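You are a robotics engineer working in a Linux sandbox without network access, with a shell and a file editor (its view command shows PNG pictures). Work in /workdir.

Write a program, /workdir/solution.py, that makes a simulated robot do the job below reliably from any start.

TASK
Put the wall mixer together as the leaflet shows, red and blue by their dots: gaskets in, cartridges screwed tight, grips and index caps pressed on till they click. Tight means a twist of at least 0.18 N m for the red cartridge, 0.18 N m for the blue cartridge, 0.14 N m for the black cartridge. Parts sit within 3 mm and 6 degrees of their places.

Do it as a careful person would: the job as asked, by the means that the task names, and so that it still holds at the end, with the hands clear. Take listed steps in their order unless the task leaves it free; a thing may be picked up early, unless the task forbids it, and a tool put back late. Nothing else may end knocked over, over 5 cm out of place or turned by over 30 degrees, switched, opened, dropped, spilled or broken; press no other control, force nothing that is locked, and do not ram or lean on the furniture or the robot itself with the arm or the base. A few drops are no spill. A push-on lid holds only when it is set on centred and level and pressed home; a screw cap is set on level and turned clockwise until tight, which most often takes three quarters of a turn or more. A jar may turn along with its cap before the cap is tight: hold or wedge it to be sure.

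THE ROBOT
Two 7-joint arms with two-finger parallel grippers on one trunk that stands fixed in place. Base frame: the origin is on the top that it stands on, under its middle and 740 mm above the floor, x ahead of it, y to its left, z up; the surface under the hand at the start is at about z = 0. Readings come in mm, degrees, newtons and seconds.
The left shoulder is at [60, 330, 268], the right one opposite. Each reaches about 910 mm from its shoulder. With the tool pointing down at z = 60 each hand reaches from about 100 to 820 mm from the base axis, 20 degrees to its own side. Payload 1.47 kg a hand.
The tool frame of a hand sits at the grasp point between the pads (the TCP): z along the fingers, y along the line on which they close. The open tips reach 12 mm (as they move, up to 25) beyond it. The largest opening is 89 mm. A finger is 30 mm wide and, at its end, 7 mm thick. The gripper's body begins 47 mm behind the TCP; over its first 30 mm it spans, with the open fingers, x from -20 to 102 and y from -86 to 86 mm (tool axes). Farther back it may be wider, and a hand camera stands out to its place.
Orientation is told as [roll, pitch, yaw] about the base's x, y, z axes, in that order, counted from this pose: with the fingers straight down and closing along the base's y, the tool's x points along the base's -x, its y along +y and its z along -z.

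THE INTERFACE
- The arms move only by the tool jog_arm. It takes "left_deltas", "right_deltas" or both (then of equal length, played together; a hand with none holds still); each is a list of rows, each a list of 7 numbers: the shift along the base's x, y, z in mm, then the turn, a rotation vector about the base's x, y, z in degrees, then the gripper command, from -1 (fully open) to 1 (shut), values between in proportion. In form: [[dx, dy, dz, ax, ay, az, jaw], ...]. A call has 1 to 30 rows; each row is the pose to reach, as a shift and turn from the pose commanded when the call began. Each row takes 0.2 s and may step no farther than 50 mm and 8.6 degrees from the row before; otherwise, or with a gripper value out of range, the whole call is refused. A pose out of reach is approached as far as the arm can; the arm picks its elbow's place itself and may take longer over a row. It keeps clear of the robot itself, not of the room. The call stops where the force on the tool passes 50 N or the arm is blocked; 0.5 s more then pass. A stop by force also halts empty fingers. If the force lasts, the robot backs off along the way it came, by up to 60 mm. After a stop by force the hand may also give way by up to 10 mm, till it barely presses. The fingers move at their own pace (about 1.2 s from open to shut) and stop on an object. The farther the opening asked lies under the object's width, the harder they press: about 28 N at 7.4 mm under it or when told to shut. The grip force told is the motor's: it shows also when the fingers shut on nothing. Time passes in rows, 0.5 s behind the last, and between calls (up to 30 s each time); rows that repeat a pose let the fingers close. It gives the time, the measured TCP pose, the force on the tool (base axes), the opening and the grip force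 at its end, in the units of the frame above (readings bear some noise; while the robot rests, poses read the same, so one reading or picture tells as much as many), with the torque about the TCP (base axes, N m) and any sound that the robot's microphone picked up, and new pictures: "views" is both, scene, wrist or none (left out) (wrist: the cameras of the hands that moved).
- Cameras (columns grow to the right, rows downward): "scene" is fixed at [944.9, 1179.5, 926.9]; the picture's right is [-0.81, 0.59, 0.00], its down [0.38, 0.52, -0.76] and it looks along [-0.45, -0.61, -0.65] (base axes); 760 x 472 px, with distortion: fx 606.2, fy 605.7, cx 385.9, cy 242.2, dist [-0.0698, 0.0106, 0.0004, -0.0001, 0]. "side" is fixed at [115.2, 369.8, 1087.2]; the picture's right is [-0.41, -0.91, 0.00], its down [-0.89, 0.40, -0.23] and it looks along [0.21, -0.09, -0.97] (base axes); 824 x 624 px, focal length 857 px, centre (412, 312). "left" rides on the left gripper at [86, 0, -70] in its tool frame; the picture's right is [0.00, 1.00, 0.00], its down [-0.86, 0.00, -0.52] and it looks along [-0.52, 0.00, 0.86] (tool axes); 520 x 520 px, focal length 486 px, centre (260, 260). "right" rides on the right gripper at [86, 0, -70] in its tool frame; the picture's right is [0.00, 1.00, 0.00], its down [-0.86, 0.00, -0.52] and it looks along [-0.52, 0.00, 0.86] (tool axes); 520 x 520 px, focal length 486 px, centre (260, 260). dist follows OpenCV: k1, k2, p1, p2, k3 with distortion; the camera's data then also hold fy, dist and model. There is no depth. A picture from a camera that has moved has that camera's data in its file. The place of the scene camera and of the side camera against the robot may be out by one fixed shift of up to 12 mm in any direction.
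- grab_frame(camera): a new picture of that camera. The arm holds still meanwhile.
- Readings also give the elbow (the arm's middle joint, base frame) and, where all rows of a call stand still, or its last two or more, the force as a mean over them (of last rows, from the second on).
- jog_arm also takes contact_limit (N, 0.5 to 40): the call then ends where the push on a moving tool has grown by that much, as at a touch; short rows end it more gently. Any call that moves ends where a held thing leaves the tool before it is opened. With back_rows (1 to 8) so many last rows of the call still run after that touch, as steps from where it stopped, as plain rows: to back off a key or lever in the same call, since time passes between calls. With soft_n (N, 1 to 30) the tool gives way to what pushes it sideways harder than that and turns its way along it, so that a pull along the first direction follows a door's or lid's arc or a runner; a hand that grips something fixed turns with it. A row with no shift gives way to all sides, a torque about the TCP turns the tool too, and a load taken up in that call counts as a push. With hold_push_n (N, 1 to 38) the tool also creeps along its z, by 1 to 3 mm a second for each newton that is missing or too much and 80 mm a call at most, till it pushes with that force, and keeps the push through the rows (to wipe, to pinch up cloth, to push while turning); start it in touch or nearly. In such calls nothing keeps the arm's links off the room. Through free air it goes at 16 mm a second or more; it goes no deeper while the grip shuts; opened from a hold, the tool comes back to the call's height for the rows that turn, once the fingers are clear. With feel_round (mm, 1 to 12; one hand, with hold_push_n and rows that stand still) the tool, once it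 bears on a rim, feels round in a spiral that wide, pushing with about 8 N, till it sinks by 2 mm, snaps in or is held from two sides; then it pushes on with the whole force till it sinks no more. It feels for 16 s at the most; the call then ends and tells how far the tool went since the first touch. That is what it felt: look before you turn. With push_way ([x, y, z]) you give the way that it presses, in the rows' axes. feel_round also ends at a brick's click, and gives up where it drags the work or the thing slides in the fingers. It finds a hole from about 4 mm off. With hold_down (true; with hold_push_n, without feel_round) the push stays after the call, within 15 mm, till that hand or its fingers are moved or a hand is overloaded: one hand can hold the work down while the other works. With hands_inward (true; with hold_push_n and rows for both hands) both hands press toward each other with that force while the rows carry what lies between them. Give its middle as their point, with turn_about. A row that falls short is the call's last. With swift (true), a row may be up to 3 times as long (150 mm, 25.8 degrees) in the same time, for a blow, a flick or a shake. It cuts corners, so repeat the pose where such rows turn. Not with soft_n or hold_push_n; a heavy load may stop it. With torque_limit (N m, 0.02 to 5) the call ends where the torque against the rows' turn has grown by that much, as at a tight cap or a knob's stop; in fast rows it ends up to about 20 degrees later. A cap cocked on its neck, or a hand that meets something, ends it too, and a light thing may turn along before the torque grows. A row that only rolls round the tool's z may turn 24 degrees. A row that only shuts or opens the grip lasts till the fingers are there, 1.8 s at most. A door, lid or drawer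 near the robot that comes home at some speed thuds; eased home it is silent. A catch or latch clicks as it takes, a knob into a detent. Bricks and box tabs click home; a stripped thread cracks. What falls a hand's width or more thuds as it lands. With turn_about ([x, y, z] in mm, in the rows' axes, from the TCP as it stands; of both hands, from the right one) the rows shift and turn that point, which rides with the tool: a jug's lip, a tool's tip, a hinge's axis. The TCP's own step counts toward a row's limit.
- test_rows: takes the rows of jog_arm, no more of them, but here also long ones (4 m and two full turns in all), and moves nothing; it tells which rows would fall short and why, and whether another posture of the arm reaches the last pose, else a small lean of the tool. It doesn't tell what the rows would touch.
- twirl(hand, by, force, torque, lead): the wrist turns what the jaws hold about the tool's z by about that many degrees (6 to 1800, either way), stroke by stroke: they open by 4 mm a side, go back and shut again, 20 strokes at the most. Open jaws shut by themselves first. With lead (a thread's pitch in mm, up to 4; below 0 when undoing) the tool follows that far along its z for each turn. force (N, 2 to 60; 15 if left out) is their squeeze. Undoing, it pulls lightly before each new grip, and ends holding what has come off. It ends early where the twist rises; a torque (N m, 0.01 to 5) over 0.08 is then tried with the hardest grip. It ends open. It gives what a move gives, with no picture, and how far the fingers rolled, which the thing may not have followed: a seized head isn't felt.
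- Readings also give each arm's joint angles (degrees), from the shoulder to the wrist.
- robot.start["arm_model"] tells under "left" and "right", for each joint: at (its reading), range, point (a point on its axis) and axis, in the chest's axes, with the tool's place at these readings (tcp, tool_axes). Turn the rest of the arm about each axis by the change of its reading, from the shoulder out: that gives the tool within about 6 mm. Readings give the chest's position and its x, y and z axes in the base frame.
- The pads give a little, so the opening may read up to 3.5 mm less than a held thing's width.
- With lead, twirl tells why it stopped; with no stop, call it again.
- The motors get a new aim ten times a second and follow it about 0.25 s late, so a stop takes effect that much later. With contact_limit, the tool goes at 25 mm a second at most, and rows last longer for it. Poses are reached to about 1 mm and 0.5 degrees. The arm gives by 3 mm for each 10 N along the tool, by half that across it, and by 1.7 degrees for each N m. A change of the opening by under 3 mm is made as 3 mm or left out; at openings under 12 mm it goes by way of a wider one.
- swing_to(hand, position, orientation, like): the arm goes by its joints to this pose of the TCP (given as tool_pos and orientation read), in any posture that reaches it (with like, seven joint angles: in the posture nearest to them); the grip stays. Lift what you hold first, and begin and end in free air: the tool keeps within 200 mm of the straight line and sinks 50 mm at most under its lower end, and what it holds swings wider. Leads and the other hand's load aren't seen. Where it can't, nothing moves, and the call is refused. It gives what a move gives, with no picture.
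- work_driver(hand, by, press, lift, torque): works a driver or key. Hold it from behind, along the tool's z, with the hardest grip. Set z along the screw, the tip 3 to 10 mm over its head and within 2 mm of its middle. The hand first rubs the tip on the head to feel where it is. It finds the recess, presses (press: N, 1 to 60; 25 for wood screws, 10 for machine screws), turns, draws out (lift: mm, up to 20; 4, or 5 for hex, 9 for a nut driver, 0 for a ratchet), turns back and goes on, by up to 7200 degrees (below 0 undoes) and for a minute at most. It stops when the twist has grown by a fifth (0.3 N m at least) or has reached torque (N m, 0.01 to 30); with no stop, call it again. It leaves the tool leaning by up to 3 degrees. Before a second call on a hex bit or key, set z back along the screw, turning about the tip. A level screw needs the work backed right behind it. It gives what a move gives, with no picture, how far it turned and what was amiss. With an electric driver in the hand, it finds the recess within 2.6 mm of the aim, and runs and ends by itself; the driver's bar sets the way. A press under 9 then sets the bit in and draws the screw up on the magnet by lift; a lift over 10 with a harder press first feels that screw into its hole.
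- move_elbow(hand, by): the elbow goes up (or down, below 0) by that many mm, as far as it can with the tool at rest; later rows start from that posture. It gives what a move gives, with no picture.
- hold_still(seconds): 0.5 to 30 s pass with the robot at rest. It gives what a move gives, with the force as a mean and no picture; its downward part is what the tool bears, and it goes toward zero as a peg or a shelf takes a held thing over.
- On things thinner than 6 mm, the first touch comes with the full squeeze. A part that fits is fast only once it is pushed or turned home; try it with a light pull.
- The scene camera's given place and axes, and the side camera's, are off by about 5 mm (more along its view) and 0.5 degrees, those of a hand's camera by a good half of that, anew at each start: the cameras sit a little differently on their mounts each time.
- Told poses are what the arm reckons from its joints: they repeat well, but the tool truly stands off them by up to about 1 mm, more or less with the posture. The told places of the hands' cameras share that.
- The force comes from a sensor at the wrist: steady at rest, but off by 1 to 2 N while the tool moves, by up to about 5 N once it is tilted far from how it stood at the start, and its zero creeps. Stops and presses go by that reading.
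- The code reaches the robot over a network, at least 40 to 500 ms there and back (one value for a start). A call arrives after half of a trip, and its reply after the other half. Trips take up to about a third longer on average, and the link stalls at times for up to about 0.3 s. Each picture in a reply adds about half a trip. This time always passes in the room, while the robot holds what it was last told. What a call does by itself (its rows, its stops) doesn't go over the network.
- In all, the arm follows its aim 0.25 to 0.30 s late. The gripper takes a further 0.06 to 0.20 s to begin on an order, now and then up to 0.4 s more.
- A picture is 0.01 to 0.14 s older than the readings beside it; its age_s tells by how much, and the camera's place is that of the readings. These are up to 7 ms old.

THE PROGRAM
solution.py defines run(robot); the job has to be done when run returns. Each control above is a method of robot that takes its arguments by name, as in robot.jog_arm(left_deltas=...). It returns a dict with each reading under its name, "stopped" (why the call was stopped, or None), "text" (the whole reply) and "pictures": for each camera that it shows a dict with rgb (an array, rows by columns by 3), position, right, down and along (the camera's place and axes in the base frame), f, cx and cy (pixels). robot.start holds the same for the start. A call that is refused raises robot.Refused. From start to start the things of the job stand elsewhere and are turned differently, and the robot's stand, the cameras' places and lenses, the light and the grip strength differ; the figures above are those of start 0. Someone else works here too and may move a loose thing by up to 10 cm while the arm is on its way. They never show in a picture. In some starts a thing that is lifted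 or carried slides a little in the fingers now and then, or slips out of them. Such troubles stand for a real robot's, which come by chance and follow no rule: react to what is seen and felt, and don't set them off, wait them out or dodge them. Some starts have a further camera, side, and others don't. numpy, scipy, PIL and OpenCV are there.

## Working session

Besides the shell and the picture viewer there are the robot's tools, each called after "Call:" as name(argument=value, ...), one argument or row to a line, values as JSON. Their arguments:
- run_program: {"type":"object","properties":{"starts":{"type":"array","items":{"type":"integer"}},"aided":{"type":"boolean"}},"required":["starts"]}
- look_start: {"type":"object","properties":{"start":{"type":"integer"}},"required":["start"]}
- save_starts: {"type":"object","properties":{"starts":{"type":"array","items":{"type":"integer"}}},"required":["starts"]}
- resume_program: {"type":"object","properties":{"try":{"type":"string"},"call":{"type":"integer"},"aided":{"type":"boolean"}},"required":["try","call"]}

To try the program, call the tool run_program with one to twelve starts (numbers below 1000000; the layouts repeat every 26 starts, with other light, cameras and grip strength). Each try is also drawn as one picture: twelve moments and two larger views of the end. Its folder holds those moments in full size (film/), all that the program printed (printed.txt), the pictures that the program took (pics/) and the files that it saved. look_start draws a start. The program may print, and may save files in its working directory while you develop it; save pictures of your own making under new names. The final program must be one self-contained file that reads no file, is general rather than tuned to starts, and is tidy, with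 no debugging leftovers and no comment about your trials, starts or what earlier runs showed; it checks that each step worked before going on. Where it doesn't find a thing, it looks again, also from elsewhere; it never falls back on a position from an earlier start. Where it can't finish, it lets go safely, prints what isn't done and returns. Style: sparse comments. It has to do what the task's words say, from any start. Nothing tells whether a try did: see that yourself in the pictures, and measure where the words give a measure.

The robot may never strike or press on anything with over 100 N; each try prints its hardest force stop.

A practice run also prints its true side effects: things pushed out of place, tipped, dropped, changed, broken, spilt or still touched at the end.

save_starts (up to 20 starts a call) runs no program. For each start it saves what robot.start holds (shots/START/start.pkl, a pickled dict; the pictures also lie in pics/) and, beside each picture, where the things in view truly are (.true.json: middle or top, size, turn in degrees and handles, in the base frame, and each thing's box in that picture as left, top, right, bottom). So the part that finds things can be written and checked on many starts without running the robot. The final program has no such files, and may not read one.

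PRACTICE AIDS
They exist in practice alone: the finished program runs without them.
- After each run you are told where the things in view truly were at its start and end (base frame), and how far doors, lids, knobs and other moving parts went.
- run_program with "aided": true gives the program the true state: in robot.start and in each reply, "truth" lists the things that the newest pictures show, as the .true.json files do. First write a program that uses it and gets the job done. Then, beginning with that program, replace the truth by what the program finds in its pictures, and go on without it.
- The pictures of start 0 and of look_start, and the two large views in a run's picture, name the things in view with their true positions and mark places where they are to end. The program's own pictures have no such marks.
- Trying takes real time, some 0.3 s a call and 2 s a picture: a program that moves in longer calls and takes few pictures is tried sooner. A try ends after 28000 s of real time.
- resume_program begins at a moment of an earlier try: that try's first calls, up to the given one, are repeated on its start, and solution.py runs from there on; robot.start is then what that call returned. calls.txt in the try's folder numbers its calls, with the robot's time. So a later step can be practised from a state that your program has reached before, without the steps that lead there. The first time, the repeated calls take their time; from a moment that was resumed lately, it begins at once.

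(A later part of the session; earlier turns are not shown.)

View /workdir/tmp/m.png

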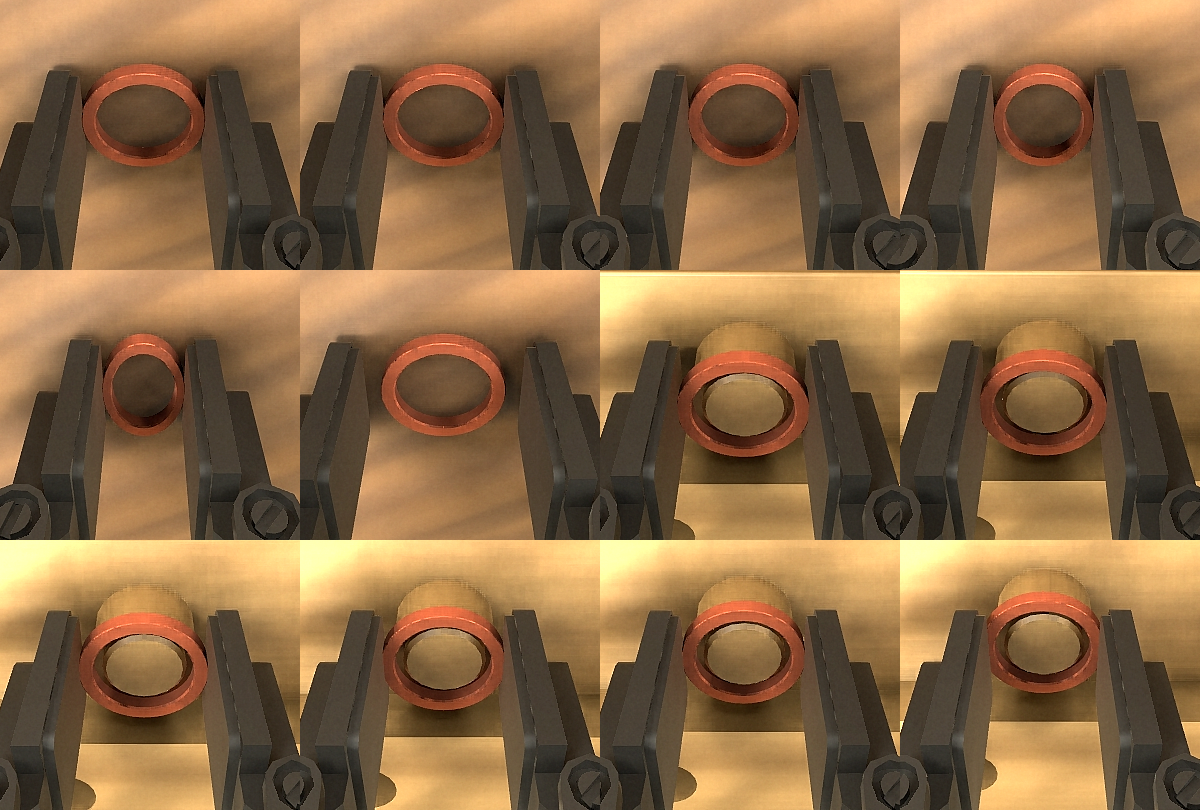

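```bash
cd /workdir && wc -l src/*.py && cat src/a_head.py src/b_arm.py src/c_space.py src/d_motion.py
```

```text
   83 src/a_head.py
  101 src/b_arm.py
   49 src/c_space.py
  283 src/d_motion.py
  159 src/e_picture.py
   94 src/f_mixer.py
  244 src/f_parts.py
   56 src/f_things.py
   39 src/g_look.py
  209 src/h_table.py
  294 src/i_handle.py
  197 src/j_job.py
 1808 total
"""Assembles the wall mixer: gaskets, cartridges, sleeves, grips and index caps."""
import collections
import contextlib
import copy
import itertools

import cv2
import numpy as np
from scipy.ndimage import maximum_filter
from scipy.optimize import least_squares
from scipy.spatial.transform import Rotation

X, Y, Z = np.eye(3)
DOWN = np.diag([-1.0, 1.0, -1.0])
HANDS = ("left", "right")
OPEN = 89.0


class Failed(Exception):
    """A step did not work out, but may be tried again."""


class Slipped(Failed):
    def __init__(self):
        super().__init__("the part slipped out of the fingers")


class Lost(Exception):
    """The job cannot go on."""


# Geometry

def norm(v):
    return np.linalg.norm(v, axis=-1)


def unit(v):
    return v / np.maximum(norm(v), 1e-9)[..., None]


def turn(axis, degrees):
    return Rotation.from_rotvec(np.multiply.outer(degrees, axis), degrees=True).as_matrix()


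def rotvec(R):
    return Rotation.from_matrix(R).as_rotvec(degrees=True)


def heading(v):
    return np.degrees(np.arctan2(v[..., 1], v[..., 0]))


def wrap(degrees, period=360.0):
    return (degrees + period / 2) % period - period / 2


def at_height(p, z):
    return np.array([p[0], p[1], z], float)


def pointing(yaw, tilt=0.0):
    """Tool axes with the camera looking towards yaw; a positive tilt lifts the camera."""
    return turn(Z, yaw) @ turn(Y, tilt) @ DOWN


def frame_along(axis):
    side = unit(np.cross(axis, X if abs(axis[0]) < 0.8 else Y))
    return np.stack([np.cross(side, axis), side, axis], 1)


def grid(*axes):
    return np.stack(np.meshgrid(*axes, indexing="ij"), -1).reshape(-1, len(axes)).astype(float)


def ring(count):
    return turn(Z, np.arange(count) * 360 / count) @ X


def tip(width):
    """How far the fingertips reach beyond the TCP at this opening."""
    return np.sqrt(55.0 ** 2 - (width / 2 - 9.0) ** 2) - 30.04


# Arms and free space

def beads(a, b, radius, n):
    return np.c_[np.linspace(a, b, n), np.broadcast_to(radius, n)]


# Balls (x, y, z, radius) round each link of the upright right arm, measured from its shoulder.
LINK_BALLS = [
    np.vstack([beads([0, 0, -225], [0, 0, -60], 49, 5)]),
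    np.vstack([beads([0, 0, 0], [0, 40, 0], 51, 2)]),
    np.vstack([beads([0, 72, 0], [0, 72, 120], 49, 4), beads([0, 0, 135], [0, 0, 190], 48, 2), [[0, 36, 130, 47]]]),
    np.vstack([beads([10, 0, 235], [52, 0, 293], 47, 3), [[52, -40, 293, 47]]]),
    np.vstack([beads([52, -66, 293], [-22, -60, 380], 46, 4), beads([-25, 0, 390], [-25, 0, 450], 45, 2)]),
    np.vstack([beads([-25, 0, 490], [-25, -25, 520], 40, 2), beads([-25, -52, 550], [-25, -52, 635], 36, 3)]),
    np.vstack([beads([-25, 0, 635], [-105, 0, 615], 44, 3), beads([-101, 0, 660], [-101, 0, 700], 41, 2),
               [[-62, 0, 670, 40]]]),
]
BODY_BALLS = np.vstack([
    beads([0, -10, -130], [0, 10, -130], 38, 2), beads([0, -22, -92], [0, 22, -92], 31, 3),
    beads([0, -29, -64], [0, 29, -64], 25, 3), beads([-39, 0, -106], [-39, 0, -94], 21, 2),
    beads([45, 0, -113], [65, 0, -101], 10, 2), beads([0, 48, -162], [0, -48, -162], 13, 2),
    [[87, 0, -85, 21], [0, 0, -160, 39]]])


def finger_balls(width):
    y, z = width / 2, tip(width)
    finger = np.vstack([
        beads([-11.5, y + 3.5, z - 3.5], [11.5, y + 3.5, z - 3.5], 3.6, 4),
        beads([-10, y + 5, z - 15], [10, y + 5, z - 15], [5, 8, 5], 3),
        beads([-10, y + 5, z - 28], [10, y + 5, z - 28], [5, 8, 5], 3),
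        [[0, y + 9, z - 44, 14], [0, y + 23, z - 57, 11], [0, 1.34 * y + 34, 1.65 * z - 89, 11]]])
    return np.vstack([finger, finger * [1, -1, 1, 1]])


def hand_balls(width):
    """Balls round the gripper, in the tool frame."""
    return np.vstack([BODY_BALLS, finger_balls(width)])


class Arm:
    """Kinematics of one arm, worked out for many postures at a time."""

    def __init__(self, model, chest, chest_axes):
        self.points = np.array(model["point"]) @ chest_axes + chest
        self.axes = unit(np.array(model["axis"]) @ chest_axes)
        self.low, self.high = np.array(model["range"]).T
        self.shoulder = self.points[0].copy()
        self.tcp = np.array(model["tcp"]) @ chest_axes + chest
        self.tool_axes = (np.array(model["tool_axes"]) @ chest_axes).T
        for i, angle in enumerate(model["at"]):
            R, p = turn(self.axes[i], -angle), self.points[i]
            self.points[i + 1:] = (self.points[i + 1:] - p) @ R.T + p
            self.axes[i + 1:] = self.axes[i + 1:] @ R.T
            self.tcp, self.tool_axes = R @ (self.tcp - p) + p, R @ self.tool_axes
        self.sense = np.sign(self.axes[0, 2])

    def links(self, Q):
        R, t = np.tile(np.eye(3), (len(Q), 1, 1)), np.zeros((len(Q), 3))
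        frames = [(R, t)]
        for q, axis, point in zip(np.radians(Q).T[..., None, None], self.axes, self.points):
            K = np.cross(np.eye(3), axis)
            turned = R @ (np.eye(3) + np.sin(q) * K + (1 - np.cos(q)) * (K @ K))
            R, t = turned, t + (R - turned) @ point
            frames.append((R, t))
        return frames

    def tool(self, frames):
        R, t = frames[-1]
        return R @ self.tcp + t, R @ self.tool_axes

    def solve(self, P, R, Q, rounds=25):
        """Postures near Q that put the tool at P, R, and which of them get there."""
        Q = np.array(Q, float)
        for _ in range(rounds):
            frames = self.links(Q)
            p, r = self.tool(frames)
            miss = np.c_[(P - p) / 300, np.radians(rotvec(R @ r.transpose(0, 2, 1)))]
            if norm(miss).max() < 1e-3:
                break
            axes = np.stack([f[0] @ a for f, a in zip(frames, self.axes)], 1)
            points = np.stack([f[0] @ c + f[1] for f, c in zip(frames, self.points)], 1)
            J = np.concatenate([np.cross(axes, p[:, None] - points) / 300, axes], 2)
            eased = J * np.clip(np.minimum(Q - self.low, self.high - Q) / 25 - 0.22, 0.02, 1)[..., None]
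            step = eased @ np.linalg.solve(J.transpose(0, 2, 1) @ eased + 1e-3 * np.eye(6), miss[..., None])
            step = np.degrees(step[..., 0])
            step /= np.maximum(1, np.abs(step).max(1, keepdims=True) / 20)
            Q = np.clip(Q + step, self.low + 6, self.high - 6)
        return Q, norm(miss) < 4e-3

    def balls(self, Q, hand):
        """Centres, radii and link numbers of the balls round the arm; the hand counts as link 7."""
        frames = self.links(Q)
        p, r = self.tool(frames)
        centres = [(b[:, :3] * [1, self.sense, 1] + self.shoulder) @ R.transpose(0, 2, 1) + t[:, None]
                   for b, (R, t) in zip(LINK_BALLS, frames)]
        centres.append(hand[:, :3] @ r.transpose(0, 2, 1) + p[:, None])
        groups = LINK_BALLS + [hand]
        return (np.concatenate(centres, 1), np.concatenate([b[:, 3] for b in groups]),
                np.repeat(np.arange(8), [len(b) for b in groups]))


def box(centre, R, size, margin):
    return np.asarray(centre, float), R, np.asarray(size) / 2, 0.0, margin


def cylinder(foot, axis, radius, height, margin):
    return foot + axis * height / 2, frame_along(axis), Z * height / 2, radius, margin


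def distance_to(solid, points):
    centre, R, half, radius, margin = solid
    q = np.abs((points - centre) @ R) - half
    side = np.hypot(np.maximum(q[..., 0], 0), np.maximum(q[..., 1], 0)) - radius
    inside = np.minimum(np.maximum(side, q[..., 2]), 0)
    return np.hypot(np.maximum(side, 0), np.maximum(q[..., 2], 0)) + inside - margin


class Space:
    """What the arms keep clear of: solids by name, a floor and a fence along the table's edges."""

    def __init__(self, arms):
        self.solids = {"pole": [box([-55, 0, 60], np.eye(3), [215, 96, 120], 8),
                                cylinder(np.array([-15.0, 0, 90]), unit(Z - X / 4), 40, 900, 15)],
                       "feet": [cylinder(at_height(arm.shoulder, 0), Z, 64, 11, 2) for arm in arms],
                       "guards": [box(at_height(arm.shoulder + 13 * X, 64), np.eye(3), np.zeros(3), 75) for arm in arms]}
        self.floor = 0.0
        self.fence = np.zeros((0, 3)), np.zeros(0)

    def but(self, skip):
        return [solid for thing, solids in self.solids.items() if thing not in skip for solid in solids]

    def distance(self, points, skip=()):
        """Distance to the nearest solid."""
        flat = points.reshape(-1, 3)
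        low, high = flat.min(0, initial=9999), flat.max(0, initial=-9999)
        nearest = np.full(len(flat), 200.0)
        for solid in self.but(skip):
            extent = norm(solid[2]) + solid[3] + 80
            if norm(np.clip(solid[0], low, high) - solid[0]) < extent:
                near = np.flatnonzero(flat[:, 2] < solid[0][2] + extent)
                nearest[near] = np.minimum(nearest[near], distance_to(solid, flat[near]))
        return nearest.reshape(points.shape[:-1])

    def gaps(self, centres, radii, skip=()):
        """Free room round each ball."""
        normals, offsets = self.fence
        fence = (offsets - centres @ normals.T).min(-1, initial=200.0)
        return np.minimum(np.minimum(self.distance(centres, skip), fence), centres[..., 2] - self.floor) - radii


# Motion

Stance = collections.namedtuple("Stance", "hand q p R index cost")
# Starting postures for the search: elbow up, with the wrist plain, sideways or folded over.
SEEDS = np.array([[0, 15, 0, 120, 0, 45, 0], [90, -40, -70, 160, -80, 35, 20], [-90, -40, 70, 160, 80, 35, -20],
                  [-70, -20, 55, 150, -155, -40, 165], [70, -20, -55, 150, 155, -40, -165]], float)


def opposite(hand):
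    return HANDS[hand == HANDS[0]]


def padded(shape, by):
    return shape + [0, 0, 0, by]


def ball_gap(a, a_radii, b, b_radii):
    squares = (a * a).sum(-1)[:, :, None] + (b * b).sum(-1)[:, None] - 2 * a @ b.transpose(0, 2, 1)
    return (np.sqrt(np.maximum(squares, 0)) - a_radii[:, None] - b_radii).min((1, 2))


def strain(arm, Q):
    """How awkward each posture is."""
    limits = np.maximum(25 - np.minimum(Q - arm.low, arm.high - Q), 0).sum(1)
    return (0.4 * limits + 0.1 * np.abs(Q[:, 2]) + 0.05 * np.abs(Q[:, 4]) + 0.5 * np.maximum(12 - np.abs(Q[:, 5]), 0)
            + 0.5 * np.maximum(50 - Q[:, 3], 0))


class Rig:
    """The robot with its newest readings and commanded poses; plans and makes moves."""

    def __init__(self, robot):
        self.robot, self.now = robot, dict(robot.start)
        chest = np.array(self.now["chest position"]), np.array(self.now["chest axes"])
        self.arms = {hand: Arm(self.now["arm_model"][hand], *chest) for hand in HANDS}
        self.space = Space(self.arms.values())
        self.aim = {hand: self.pose(hand) for hand in HANDS}
        self.opening = {hand: self.width(hand) for hand in HANDS}
        self.load = {hand: np.zeros((0, 4)) for hand in HANDS}
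        self.rest, self.clicks = {}, 0

    def pose(self, hand):
        R = Rotation.from_euler("xyz", self.now[hand + "_orientation"], degrees=True).as_matrix()
        return np.array(self.now[hand + "_tool_pos"], float), R @ DOWN

    def joints(self, hand):
        return np.array(self.now[hand + "_joint angles"], float)

    def width(self, hand):
        return self.now[hand + "_grip_width"]

    def squeeze(self, hand):
        return self.now[hand + "_gripper_force"]

    def shape(self, hand):
        return np.vstack([hand_balls(self.width(hand)), self.load[hand]])

    def call(self, control, **arguments):
        reply = getattr(self.robot, control)(**arguments)
        self.now.update(reply)
        self.clicks += any(line.startswith("heard") and ("snap" in line or "click" in line) for line in reply["text"].splitlines())
        return reply

    def clearance(self, hand, Q, shape, skip=(), parked=True):
        """Least free room round the arm in each posture; the other arm counts as parked if it can be."""
        centres, radii, link = self.arms[hand].balls(Q, shape)
        moving, outer = link >= 3, np.r_[np.zeros(np.sum(link < 7), bool), shape[:, 2] > -120]
        gaps = self.space.gaps(centres[:, moving], (radii + 12 * (link < 6))[moving], skip).min(1)
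        for near, far, slack in ((link >= 6, link <= 3, 28), (link == 7, link == 4, 12), (link == 5, link <= 2, 8),
                                 (outer, link == 5, 8)):
            gaps = np.minimum(gaps, ball_gap(centres[:, near], radii[near], centres[:, far], radii[far]) - slack)
        other = opposite(hand)
        q = self.rest[other].q if parked and other in self.rest else self.joints(other)
        theirs, sizes, _ = self.arms[other].balls(q[None], self.shape(other))
        return np.minimum(gaps, ball_gap(centres[:, moving], radii[moving], theirs, sizes) - 20)

    def postures(self, hand, P, R, cost, shape, skip=(), ends=(), count=60):
        """Free postures for the best of the tool poses P, R, cheapest first.

        Each of ends holds further places, one for each pose, that a straight move has to reach.
        """
        arm, stages = self.arms[hand], [P, *ends]
        centres = np.concatenate([shape[:, :3] @ R.transpose(0, 2, 1) + p[:, None] for p in stages], 1)
        radii = np.tile(shape[:, 3], len(stages))
        free = self.space.gaps(centres, radii, skip).min(1) > 0
        reach = np.max([norm(p - 247 * R[:, :, 2] - arm.shoulder) for p in stages], 0)
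        order = [i for i in np.argsort(cost) if free[i] and reach[i] < 725 and cost[i] < np.inf]
        for first in range(0, len(order), count):
            index = np.repeat(order[first:first + count], len(SEEDS) + 1)
            Q, good = self.seeds(hand, P[index], R[index]), True
            price = cost[index]
            for k, p in reversed(list(enumerate(stages))):
                before = Q
                Q, reached = arm.solve(p[index], R[index], Q, 40 if k == len(ends) else 12)
                good = good & reached & ((k == len(ends)) | (np.abs(Q - before).max(1) < 50))
                index, Q, price, good = index[good], Q[good], price[good], good[good]
                if not len(Q):
                    break
                gaps = self.clearance(hand, Q, shape, skip)
                good = (gaps > 0) & (Q[:, 3] > 32) & (Q[:, 3] < 173)
                price = price + (strain(arm, Q) + 0.5 * np.maximum(15 - gaps, 0)) / len(stages)
            price = price + (0.25 if len(self.load[hand]) else 0.04) * np.abs(Q - self.joints(hand)).max(1)
            yield from (Stance(hand, Q[j], P[index[j]], R[index[j]], index[j], price[j]) for j in np.argsort(price) if good[j])

    def seeds(self, hand, P, R):
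        arm, Q = self.arms[hand], np.resize(np.vstack([np.zeros(7), SEEDS]), (len(P), 7))
        bearing = heading(P - 247 * R[:, :, 2] - arm.shoulder)
        Q[:, 0] += bearing
        Q[:, 6] = wrap(Q[:, 6] + bearing - heading(R[:, :, 1]) - 90)
        Q[:, 0::2] *= arm.sense
        Q[::len(SEEDS) + 1] = self.joints(hand)
        return np.clip(Q, arm.low + 6, arm.high - 6)

    def passable(self, hand, a, b, skip):
        arm = self.arms[hand]
        Q = np.linspace(a, b, int(np.abs(b - a).max() / 2.5) + 3)
        p, _ = arm.tool(arm.links(Q))
        gaps = self.clearance(hand, Q, self.shape(hand), skip, parked=False)
        need = np.minimum(0.12 * np.minimum(norm(p - p[0]), norm(p - p[-1])), 15)
        return bool((gaps >= need + np.linspace(min(gaps[0], 0), 0, len(Q)) - 1).all())

    def above(self, hand, q):
        """Postures that lead from q into the open."""
        arm = self.arms[hand]
        (p,), (R,) = arm.tool(arm.links(q[None]))
        out = at_height(p - arm.shoulder, 0)
        inward = unit(out) * (np.clip(norm(out), 300, 520) - norm(out))
        P = np.array([p + 90 * Z + inward / 3, at_height(p + inward, max(p[2], 370))])
        Q, good = arm.solve(P, R, np.tile(q, (2, 1)))
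        return list(Q[good])

    def route(self, hand, goal, skip):
        """Postures to pass through on a free way to the goal."""
        start, arm = self.joints(hand), self.arms[hand]
        middle = (start + goal) / 2
        tucked = [np.r_[j1, j2, 0, j4, middle[4], j6, middle[6]] for j1 in (middle[0], start[0], goal[0])
                  for j2, j4, j6 in ((-20, 105, 90), (-10, 75, 60), (10, 80, 90))]
        nodes = [start, goal] + self.above(hand, start) + self.above(hand, goal)
        nodes += list(np.clip(tucked, arm.low + 6, arm.high - 6))
        free = {}
        for hops in range(4):
            ways = [(0, *via, 1) for via in itertools.permutations(range(2, len(nodes)), hops)]
            for way in sorted(ways, key=lambda w: norm(np.diff([nodes[i] for i in w], axis=0)).sum()):
                for a, b in zip(way, way[1:]):
                    if (a, b) not in free:
                        free[a, b] = free[b, a] = self.passable(hand, nodes[a], nodes[b], skip) and (
                            b == 1 or self.clearance(hand, nodes[b][None], self.shape(hand), skip, False)[0] > 5)
                    if not free[a, b]:
                        break
                else:
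                    return [nodes[i] for i in way[1:]]
        return None

    def travel(self, stance, skip=()):
        way = self.route(stance.hand, stance.q, skip)
        return way is not None and all(self.swing(stance.hand, q, (stance.p, stance.R) if q is way[-1] else None) for q in way)

    def go_first(self, stances, skip=()):
        """Takes a hand to the first stance that it can get to, once the other arm has made room."""
        for stance in itertools.islice(stances, 6):
            self.park(opposite(stance.hand))
            if self.travel(stance, skip):
                return stance
        return None

    def low_path(self, stance):
        """Tool poses in short steps that lead to the stance, no higher than the things on the way call for."""
        (p, R), shape = self.aim[stance.hand], self.shape(stance.hand)
        spin, lifts = rotvec(stance.R @ R.T), np.arange(0, 240, 6)
        share = np.linspace(0, 1, int(max(norm(stance.p - p) / 10, norm(spin) / 6)) + 2)
        P = np.linspace(*(at_height(end, min(p[2], stance.p[2])) for end in (p, stance.p)), len(share))
        centres = shape[:, :3] @ (turn(spin, share) @ R).transpose(0, 2, 1) + P[:, None]
        blocked = self.space.gaps(centres[:, None] + lifts[:, None, None] * Z, shape[:, 3]).min(2) < 8
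        need = maximum_filter(((lifts + 6) * blocked).max(1), 3)
        P = np.vstack([p, P + need[:, None] * Z, stance.p])
        P[:, 2] = np.minimum(np.maximum.accumulate(P[:, 2]), np.maximum.accumulate(P[::-1, 2])[::-1])
        path = np.c_[P, np.r_[0, share, 1]]
        rows = np.r_[0, np.cumsum(np.maximum(norm(np.diff(P, axis=0)) / 15, np.diff(path[:, 3]) * norm(spin) / 6))]
        path = np.array([np.interp(np.linspace(0, rows[-1], int(rows[-1]) + 2)[1:], rows, column) for column in path.T])
        return path[:3].T, turn(spin, path[3]) @ R

    def glide(self, stance):
        """Goes slowly along the low path if the arm can follow it; tells whether it got there."""
        hand, (P, R) = stance.hand, self.low_path(stance)
        Q = [self.joints(hand)]
        for pose in zip(P, R):
            (q,), (reached,) = self.arms[hand].solve(*pose, [Q[-1]], 8)
            if not reached or np.abs(q - Q[-1]).max() > 20:
                return False
            Q.append(q)
        gaps = self.clearance(hand, np.array(Q), self.shape(hand), parked=False)
        if np.abs(Q[-1] - stance.q).max() > 70 or gaps.min() < min(gaps[0], gaps[-1], 0) - 1:
            return False
        for first in range(0, len(P), 30):
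            self.follow(hand, P[first:first + 30], R[first:first + 30])
            if norm(self.pose(hand)[0] - P[:first + 30][-1]) > 3:
                return False
        return True

    def carry_to(self, stances):
        low, high = itertools.tee(itertools.islice(stances, 10))
        return next(filter(self.glide, low), None) or self.go_first(high)

    def park(self, hand):
        rest = self.rest.get(hand)
        if rest and np.abs(self.joints(hand) - rest.q).max() > 3 and self.travel(rest):
            self.rest[hand] = rest._replace(q=self.joints(hand))

    def choose_rest(self, hand, busy):
        """Picks a folded stance for this arm that keeps it far from the busy points."""
        arm, options = self.arms[hand], grid(np.arange(-120, 121, 20), [200, 300], [460, 560])
        P = turn(Z, options[:, 0]) @ X * options[:, 1:2] + at_height(arm.shoulder, 0) + options[:, 2:] * Z
        stances = self.postures(hand, P, pointing(options[:, 0] + 180), np.zeros(len(P)), padded(hand_balls(OPEN), 30))

        def nuisance(stance):
            (centres,), _, link = arm.balls(stance.q[None], BODY_BALLS)
            return stance.cost - 0.2 * norm(centres[link >= 3, None] - busy).min()

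        self.rest.pop(hand, None)
        for stance in sorted(stances, key=nuisance)[:8]:
            if self.route(hand, stance.q, ()):
                self.rest[hand] = stance
                break

    def fence_in(self, points, mixer=None):
        """Keeps the arms over the table, since walls may stand round it; the side before the spout is open."""
        yaws = np.arange(0, 90, 0.5) if mixer is None else mixer.yaw + np.arange(-15, 15, 0.5)
        R = min(turn(Z, yaws), key=lambda r: np.prod(np.ptp(points @ r, axis=0)[:2]))
        normals = np.array([Y, X, -X, -Y])[:4 if mixer is None else 3] @ R.T
        shoulders = np.array([arm.shoulder for arm in self.arms.values()])
        self.space.fence = normals, np.maximum((points @ normals.T).max(0) - 25, (shoulders @ normals.T).max(0) + 200)

    def swing(self, hand, q, pose=None, splits=5):
        """Goes to this posture, in legs short enough for the joints to move evenly; tells whether it got there."""
        arm = self.arms[hand]
        Q = np.linspace(self.joints(hand), q, 21)
        P, axes = arm.tool(arm.links(Q))
        p, R = pose or (P[-1], axes[-1])
        bow, sag = norm(P - np.linspace(P[0], p, len(P))).max(), min(P[0, 2], p[2]) - P[:, 2].min()
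        if not splits or (bow < 170 and sag < 35):
            orientation = Rotation.from_matrix(R @ DOWN).as_euler("xyz", degrees=True).tolist()
            try:
                reply = self.call("swing_to", hand=hand, position=p.tolist(), orientation=orientation, like=q.tolist())
            except self.robot.Refused:
                if not splits or np.abs(q - Q[0]).max() < 12:
                    return False
            else:
                self.arrive(hand, reply, p, R)
                if reply["stopped"]:
                    raise Failed(reply["stopped"])
                return True
        return self.swing(hand, Q[10], None, splits - 1) and self.swing(hand, q, pose, splits - 1)

    def arrive(self, hand, reply, p, R):
        here = self.pose(hand)
        self.aim[hand] = here if reply["stopped"] or norm(here[0] - p) > 5 else (p, R)
        if "left the tool" in (reply["stopped"] or ""):
            raise Slipped()

    def follow(self, hand, P, R, **options):
        p0, R0 = self.aim[hand]
        jaw = np.full(len(P), np.clip(1 - 2 * self.opening[hand] / OPEN, -1, 1))
        reply = self.call("jog_arm", **{hand + "_deltas": np.c_[P - p0, rotvec(R @ R0.T), jaw].tolist()}, **options)
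        self.arrive(hand, reply, P[-1], R[-1])
        return reply

    def jog(self, hand, p=None, R=None, step=40.0, rows=1, **options):
        """Moves the tool along a straight line; tells whether it ended at a touch."""
        p0, R0 = self.aim[hand]
        p, spin = p0 if p is None else p, np.zeros(3) if R is None else rotvec(R @ R0.T)
        rows = int(min(30, max(rows, np.ceil(norm(p - p0) / step), np.ceil(norm(spin) / 7))))
        share = np.arange(1, rows + 1) / rows
        reply = self.follow(hand, p0 + np.outer(share, p - p0), turn(spin, share) @ R0, **options)
        if "on the row's line" in (reply["stopped"] or ""):
            way = unit(p - p0)
            self.aim[hand] = p0 + way * ((self.pose(hand)[0] - p0) @ way), turn(spin, 1) @ R0
        return bool(reply["stopped"])

    def jaws(self, hand, opening):
        self.opening[hand] = opening
        return self.jog(hand)
```

```bash
cd /workdir && cat src/i_handle.py
```

```text
# Taking and setting down

# Where a part is pinched: how far from its foot when it lies, how much farther when it stands,
# and how far the fingertips may then reach on without meeting anything on the seat.
PINCH = {"gasket": (2, 0, 4), "cartridge": (21, 2, 5.5), "sleeve": (16, 4, 11), "grip": (12, 3, 9),
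         "diverter grip": (14, 4, 11), "cap": (4.75, 1.75, 4.5)}
# Heights and widths of a cartridge's neck, thread and stem, for when its hexagon is hemmed in.
SLIM_PLACES = [(34, 17.8), (7, 17.6), (47, 7.8)]
# What a part is taken for: the tool's leans and rolls against its axis, how far from upright it is
# then left, and the cost of the work that remains.
Purpose = collections.namedtuple("Purpose", "leans rolls tumble cost")
FIT = Purpose([0], [0], 0, 0)
STAND = Purpose(np.arange(-45, 76, 7.5), [0], 0, 60)
LAY = Purpose(np.r_[-135:-60:7.5, 82.5:151:7.5], [0], 90, 160)
FREE = Purpose([0], [-90, 90], 0, 180)
MOVE = Purpose(np.arange(157.5, 225, 7.5), [0], 180, 280)
NUDGE = 28
Grasps = collections.namedtuple("Grasps", "P R cost tilt width opening")


def lowest(R, width):
    """Height of the lowest corner of the fingertips over the TCP."""
    return (R[..., 2, :] @ grid([-15, 15], [-width / 2 - 12, width / 2 + 12], [tip(width)]).T).min(-1)


def awkward(tilt):
    return 25 * (tilt / np.where(tilt > 0, 55, 42)) ** 2


def first_lift(part):
    return 16 if part.form == "cartridge" else 8


def gripper_for(part, opening):
    return padded(hand_balls(opening), -1.6 * (part.form == "gasket"))


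def pinch_places(part, purpose):
    """Heights over the foot and widths at which the part can be pinched for this purpose, the best first."""
    if purpose is FREE:
        return [(part.length / 2, part.length)]
    height, rise, _ = PINCH[part.form]
    return [(height + rise * part.axis[2], 2 * part.radius)] + SLIM_PLACES * (part.form == "cartridge" and purpose is not FIT)


def cheapest_first(sources):
    """Merges iterators over (cost, item), each given with its least cost and not asked before its turn."""
    queue = [(least, None, source) for least, source in sources if least < np.inf]
    while queue:
        queue.sort(key=lambda entry: entry[0])
        _, item, source = queue.pop(0)
        if item:
            yield item
        queue += [(*entry, source) for entry in itertools.islice(source, 1)]


def grasps(table, part, purpose, height, width):
    """The best pinch for each attitude of the tool that serves the purpose, with the tilt to set the part down at."""
    def room_for(P, R, spare):
        shape = gripper_for(part, width + spare)
        centres = shape[:, :3] @ R.transpose(0, 2, 1) + P[:, None]
        own = (np.min([distance_to(solid, centres) for solid in part.solids()], 0) - shape[:, 3])[:, shape[:, 3] < 6].min(1)
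        return np.where(own > 0.5, (table.rig.space.distance(centres, [part]) - shape[:, 3]).min(1), -1)

    spin, lean, roll = grid(np.arange(0, 360, 15), purpose.leans, purpose.rolls).T
    R = turn(Z, heading(part.axis)) @ turn(Y, np.degrees(np.arccos(part.axis[2]))) @ pointing(spin, lean) @ turn(X, roll)
    usable = (R[:, 2, 2] < -0.4) & (np.abs(R[:, 2, 1]) < 0.6) & (R[:, 2, 0] > -0.76)
    R, tilt = R[usable], (lean - purpose.tumble * np.sign(lean))[usable]
    pitch, bank = np.degrees(np.arcsin(R[:, 2, :2].T))
    if part.form == "cap" and purpose is LAY:
        tilt = np.clip(lean[usable], -45, 60)

    offset, deepest = height - part.length / 2, PINCH[part.form][2] if purpose is FIT else 11
    least, depths = (0.5, [1.4, 4]) if part.form == "gasket" else (1.5, [3, 4.5, 7, 11])
    shift, depth = grid([-11, -6, 0, 6, 11], np.minimum(depths, deepest)).T
    pinch = np.c_[shift, 0 * shift, tip(width) - depth]
    P = part.centre + offset * part.axis - pinch @ R.transpose(0, 2, 1)

    final = pointing(0, tilt)
    axis = (final @ (part.axis @ R)[..., None])[..., 0]
    fall = least + final[:, 2] @ pinch.T - (part.depth_below(axis) + offset * axis[:, 2] + lowest(final, width))[:, None]
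    i, j = np.nonzero((P[..., 2] + lowest(R, width)[:, None] >= table.level(part.centre) + least)
                      & (fall < (16 if part.length < 12 else 1)))
    room = np.full(P.shape[:2], -1.0)
    room[i, j] = room_for(P[i, j], R[i], 6)
    cost = (1.5 * np.abs(shift) - np.interp(depth, [0, 7, 11], [0, 21, 23]) + 2 * np.maximum(fall, 0)
            + np.interp(room, [0, 2, 8], [35, 15, 0], left=np.inf))
    best = np.arange(len(R)), cost.argmin(1)
    spare = 6 + sum(2 * (room_for(P[best], R, more) > np.minimum(room[best], more / 2 - 1.5) - 0.3) for more in (8, 10, 12, 14))

    way_out = part.centre + first_lift(part) * Z - R[:, None, :, 2] * [[15], [30], [45]]
    cost = (cost[best] + purpose.cost + awkward(pitch) + 0.8 * awkward(tilt) + np.abs(bank) + 3 * np.maximum(10 - spare, 0)
            + 3 * np.maximum(part.radius - table.rig.space.distance(way_out, [part]).min(1), 0)
            + sum(40 * np.exp(-(norm(rotvec(R @ other.T)) / 40) ** 2) for other in part.missed if len(R)))
    return Grasps(P[best], R, cost, tilt, np.full(len(R), width), width + spare)


class Handler:
    """Picks parts up, holds them and sets them down."""

    def __init__(self, table):
        self.table, self.rig, self.eyes = table, table.rig, table.eyes
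        self.hand, self.fitters = table.hands[0], table.hands
        self.part = self.purpose = self.centre = self.axis = self.tilt = None

    def put_downs(self, hand, part, centre, axis, tilt, width):
        """Stances 50 mm over free spots for a part held at this centre and axis in the tool frame."""
        rig, spots, final = self.rig, self.table.free_spots(part, hand, self.fitters[0]), pointing(0, tilt)
        rank, yaw = grid(np.arange(len(spots)), np.arange(0, 360, 30)).T
        R = pointing(yaw, tilt)
        P = spots[rank.astype(int)] + part.depth_below(final @ axis) * Z - R @ centre
        P[:, 2] = np.maximum(P[:, 2], 1 - lowest(final, width))
        inward = unit((rig.arms[self.fitters[0]].shoulder - P) * [1, 1, 0])
        cost = 4 * rank + 0.1 * np.abs(wrap(yaw + 90 - heading(rig.aim[hand][1][:, 1]))) - 50 * (R @ axis * inward).sum(1)
        return rig.postures(hand, P + 50 * Z, R, cost, hand_balls(width + 14), [part], [P, P - 60 * R[:, :, 2]], 24)

    def stances_for(self, hand, part, purpose, options):
        P, back, lift, settable = options.P, options.R[:, :, 2], first_lift(part), {}
        for stance in self.rig.postures(hand, P - 70 * back, options.R, options.cost, gripper_for(part, options.width[0] + 6),
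                                        [part], [P - 20 * back, P, P + lift * Z - (60 - lift) * back], 30):
            grasp = Grasps(*(values[stance.index] for values in options))
            if grasp.tilt not in settable:
                settable[grasp.tilt] = purpose is FIT or any(self.put_downs(
                    hand, part, (part.centre - grasp.P) @ grasp.R, part.axis @ grasp.R, grasp.tilt, grasp.width))
            if settable[grasp.tilt]:
                yield stance.cost, (purpose, stance, grasp)

    def plans(self, part):
        """Ways to take the part, the best first: the purpose, the stance to look from and the grasp."""
        sources = []
        for purpose in (STAND, LAY, FREE, MOVE) + (FIT,) * part.upright():
            for rank, place in enumerate(pinch_places(part, purpose)):
                options = grasps(self.table, part, purpose, *place)
                for hand in self.fitters if purpose is FIT else HANDS:
                    cost = options.cost + 70 * (hand != self.fitters[0]) + 40 * (rank > 0)
                    cost = cost + 80 * (part.form == "gasket" and purpose is not FIT)
                    sources.append((cost.min(initial=np.inf), self.stances_for(hand, part, purpose, options._replace(cost=cost))))
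        return cheapest_first(sources)

    def approach(self, part):
        """Brings a hand near the part and looks again; gives the purpose and the grasp if the part is still there."""
        for purpose, stance, grasp in itertools.islice(self.plans(part), 20):
            self.table.calibrate(stance.hand)
            self.hand = stance.hand
            if self.rig.go_first([stance]):
                break
        else:
            if part.trust == EXAMINED and not self.nudge(part):
                raise Lost(f"no hand can get at the {part.name}")
            part.trust = GUESSED
            return None, None
        self.rig.jaws(self.hand, grasp.opening)
        centre, axis = part.centre, part.axis
        if not self.table.confirm(part, self.eyes.snap(self.hand)) or norm(part.centre - centre) > 5:
            if part.trust != EXAMINED:
                part.trust = GUESSED
                return None, None
        R = Rotation.from_rotvec(np.cross(axis, part.axis)).as_matrix()
        return purpose, grasp._replace(P=part.centre + R @ (grasp.P - centre), R=R @ grasp.R)

    def nudges(self, part, way):
        """Stances from which the shut fingers can come down behind the part and push it this way."""
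        side, skew, lean = grid([1, -1], np.arange(-30, 31, 15), np.arange(0, min(2 * part.length, 61), 15)).T
        R = pointing(heading(-side[:, None] * way) + skew, side * lean)
        P = part.centre - unit(way) * (np.hypot(part.heights, part.radii).max() + 16) - R[:, :, 2] * tip(0)
        P[:, 2] = self.table.level(part.centre) + 2 - lowest(R, 0)
        back = P - 60 * R[:, :, 2]
        for hand in self.table.hands:
            yield from self.rig.postures(hand, back, R, awkward(side * lean) + np.abs(skew), hand_balls(0), [part], [P, P + way])

    def nudge(self, part):
        """Pushes a hemmed-in part to where it is easier to take; tells whether there was a way to."""
        rig, table, centre, options = self.rig, self.table, part.centre, []
        for way in ring(18):
            stance = next(self.nudges(part, way * (NUDGE + 12)), None)
            if stance and rig.space.distance(centre + way * [[NUDGE / 2], [NUDGE]], [part, "guards"]).min() > part.depth_below(part.axis) - 4:
                table.put(part, centre + way * NUDGE, part.axis)
                options += [(stance.cost + after.cost, stance, way) for _, after, _ in itertools.islice(self.plans(part), 1)]
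                table.put(part, centre, part.axis, EXAMINED)
        for _, stance, way in sorted(options, key=lambda option: option[0]):
            hand = self.hand = stance.hand
            rig.jaws(hand, 0)
            if rig.go_first([stance]):
                table.put(part, centre + way * NUDGE, part.axis, GUESSED)
                part.missed.clear()
                p = stance.p + 60 * stance.R[:, 2]
                if not rig.jog(hand, p, step=4, contact_limit=5):
                    rig.jog(hand, p + way * (NUDGE + 12), step=3, contact_limit=6)
                    rig.jog(hand, p, step=10)
                rig.jog(hand, stance.p, step=10)
                return True
        return False

    def take(self, part, purpose, grasp):
        rig, hand, ahead = self.rig, self.hand, grasp.R[:, 2]
        part.trust = GUESSED
        part.missed.append(grasp.R)
        flush = grasp.P[2] + lowest(grasp.R, grasp.width) < self.table.level(part.centre) + 1
        touched = (rig.jog(hand, grasp.P - 45 * ahead, grasp.R, step=5, contact_limit=6)
                   or rig.jog(hand, grasp.P - 4 * flush * ahead, step=4, contact_limit=5)
                   or flush and rig.jog(hand, grasp.P + 5 * ahead, step=0.7, contact_limit=3))
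        if norm(rig.pose(hand)[0] - grasp.P - 1.5 * flush * ahead) > 3:
            raise Failed(f"the fingers did not get down to the {part.name}")
        if touched:
            rig.jog(hand, rig.aim[hand][0] - (tip(grasp.width) - tip(grasp.opening) + 0.5) * ahead)
        if part.form == "gasket" and grasp.width > part.length:
            self.pinch_lightly(grasp.width)
        else:
            rig.jaws(hand, grasp.width - 14)
            if not -7 - (part.form == "cartridge") < rig.width(hand) - grasp.width < 3:
                rig.jaws(hand, grasp.opening)
                raise Failed(f"the fingers missed the {part.name}")
        p, R = rig.pose(hand)
        self.part, self.purpose, self.tilt = part, purpose, grasp.tilt
        self.centre, self.axis = (part.centre - p) @ R * [1, 0, 1], part.axis @ R
        rig.load[hand] = beads(*(self.centre + np.outer([-1, 1], self.axis) * max(part.length / 2 - part.radius, 4)), part.radius, 3)
        del rig.space.solids[part]
        p = grasp.P + first_lift(part) * Z
        if rig.jog(hand, p, step=4, contact_limit=15) or rig.jog(hand, p - (60 - first_lift(part)) * ahead, step=5, contact_limit=15):
            self.let_go()
            part.trust = GUESSED
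            raise Failed(f"the {part.name} is caught on something")
        self.check_hold()
        part.missed.pop()

    def pinch_lightly(self, width):
        """Feels for the opening that just holds a gasket; it does not stay in a firm grip."""
        rig, hand, asked = self.rig, self.hand, width + 0.1
        for _ in range(15):
            rig.jaws(hand, asked)
            if 0.35 < rig.squeeze(hand) < 1.6:
                return
            asked += 0.2 if rig.squeeze(hand) > 1 else -0.2
            rig.jaws(hand, width + 5)
        raise Failed("the fingers missed the gasket")

    def check_hold(self, look=False):
        """Makes sure that the part is still held; a picture tells where it sits in the fingers."""
        rig, part = self.rig, self.part
        firm = rig.squeeze(self.hand) > 5 and rig.width(self.hand) > 2
        if look or part.form == "gasket":
            picture, (p, R) = self.eyes.snap(self.hand).without(), rig.pose(self.hand)
            fits = [part.fit([picture], lambda x: (p + R @ (self.centre + x) - slide * Z, R @ self.axis), np.array([3, 0.5, 2]))
                    for slide in range(0, 13 if look else 1, 3)]
            fitted = max(fits, key=lambda sighting: sighting.score)
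            if fitted.score > 0.5:
                self.centre = (fitted.centre - p) @ R * [1, 0, 1]
                return
        if not firm:
            raise Slipped()

    def let_go(self):
        rig, hand = self.rig, self.hand
        p, R = rig.pose(hand)
        self.table.put(self.part, p + R @ self.centre, R @ self.axis)
        rig.load[hand], self.part = np.zeros((0, 4)), None
        rig.jaws(hand, rig.width(hand) + 14)

    def back_off(self, by=60):
        p, R = self.rig.aim[self.hand]
        return self.rig.jog(self.hand, p - by * R[:, 2], step=5, contact_limit=15)

    def easier_after(self, stance):
        """Tells whether the held part, set down under this stance, can be taken a stage farther."""
        rig, part = self.rig, self.part
        load, rig.load[self.hand] = rig.load[self.hand], np.zeros((0, 4))
        self.table.put(part, *part.resting(stance.p + stance.R @ self.centre, stance.R @ self.axis))
        plan = next(self.plans(part), None)
        rig.load[self.hand] = load
        del rig.space.solids[part]
        return plan and (plan[0] is FIT or plan[0].cost < self.purpose.cost)

    def set_down(self):
        def helps(stance):
            if stance.index not in verdicts and len(verdicts) < 12:
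                verdicts[stance.index] = self.easier_after(stance)
            return verdicts.get(stance.index)

        rig, table, hand, part, verdicts = self.rig, self.table, self.hand, self.part, {}
        stances = list(itertools.islice(self.put_downs(hand, part, self.centre, self.axis, self.tilt, rig.width(hand)), 60))
        stance = rig.carry_to(filter(helps, stances)) or rig.carry_to(stances)
        if not stance:
            raise Lost(f"there is no free spot in reach for the {part.name}")
        if not rig.jog(hand, stance.p - 42 * Z, step=4, contact_limit=5):
            rig.jog(hand, stance.p - 58 * Z, step=1, contact_limit=3)
        elif rig.pose(hand)[0][2] > stance.p[2] - 34:
            table.bare &= norm(table.mixer.at(SPOTS) - at_height(stance.p + stance.R @ self.centre, 0)) > 70
            raise Failed("something stands on the spot that seemed free")
        self.let_go()
        table.put(part, *part.resting(part.centre, part.axis))
        part.missed.clear()
        self.back_off()
```

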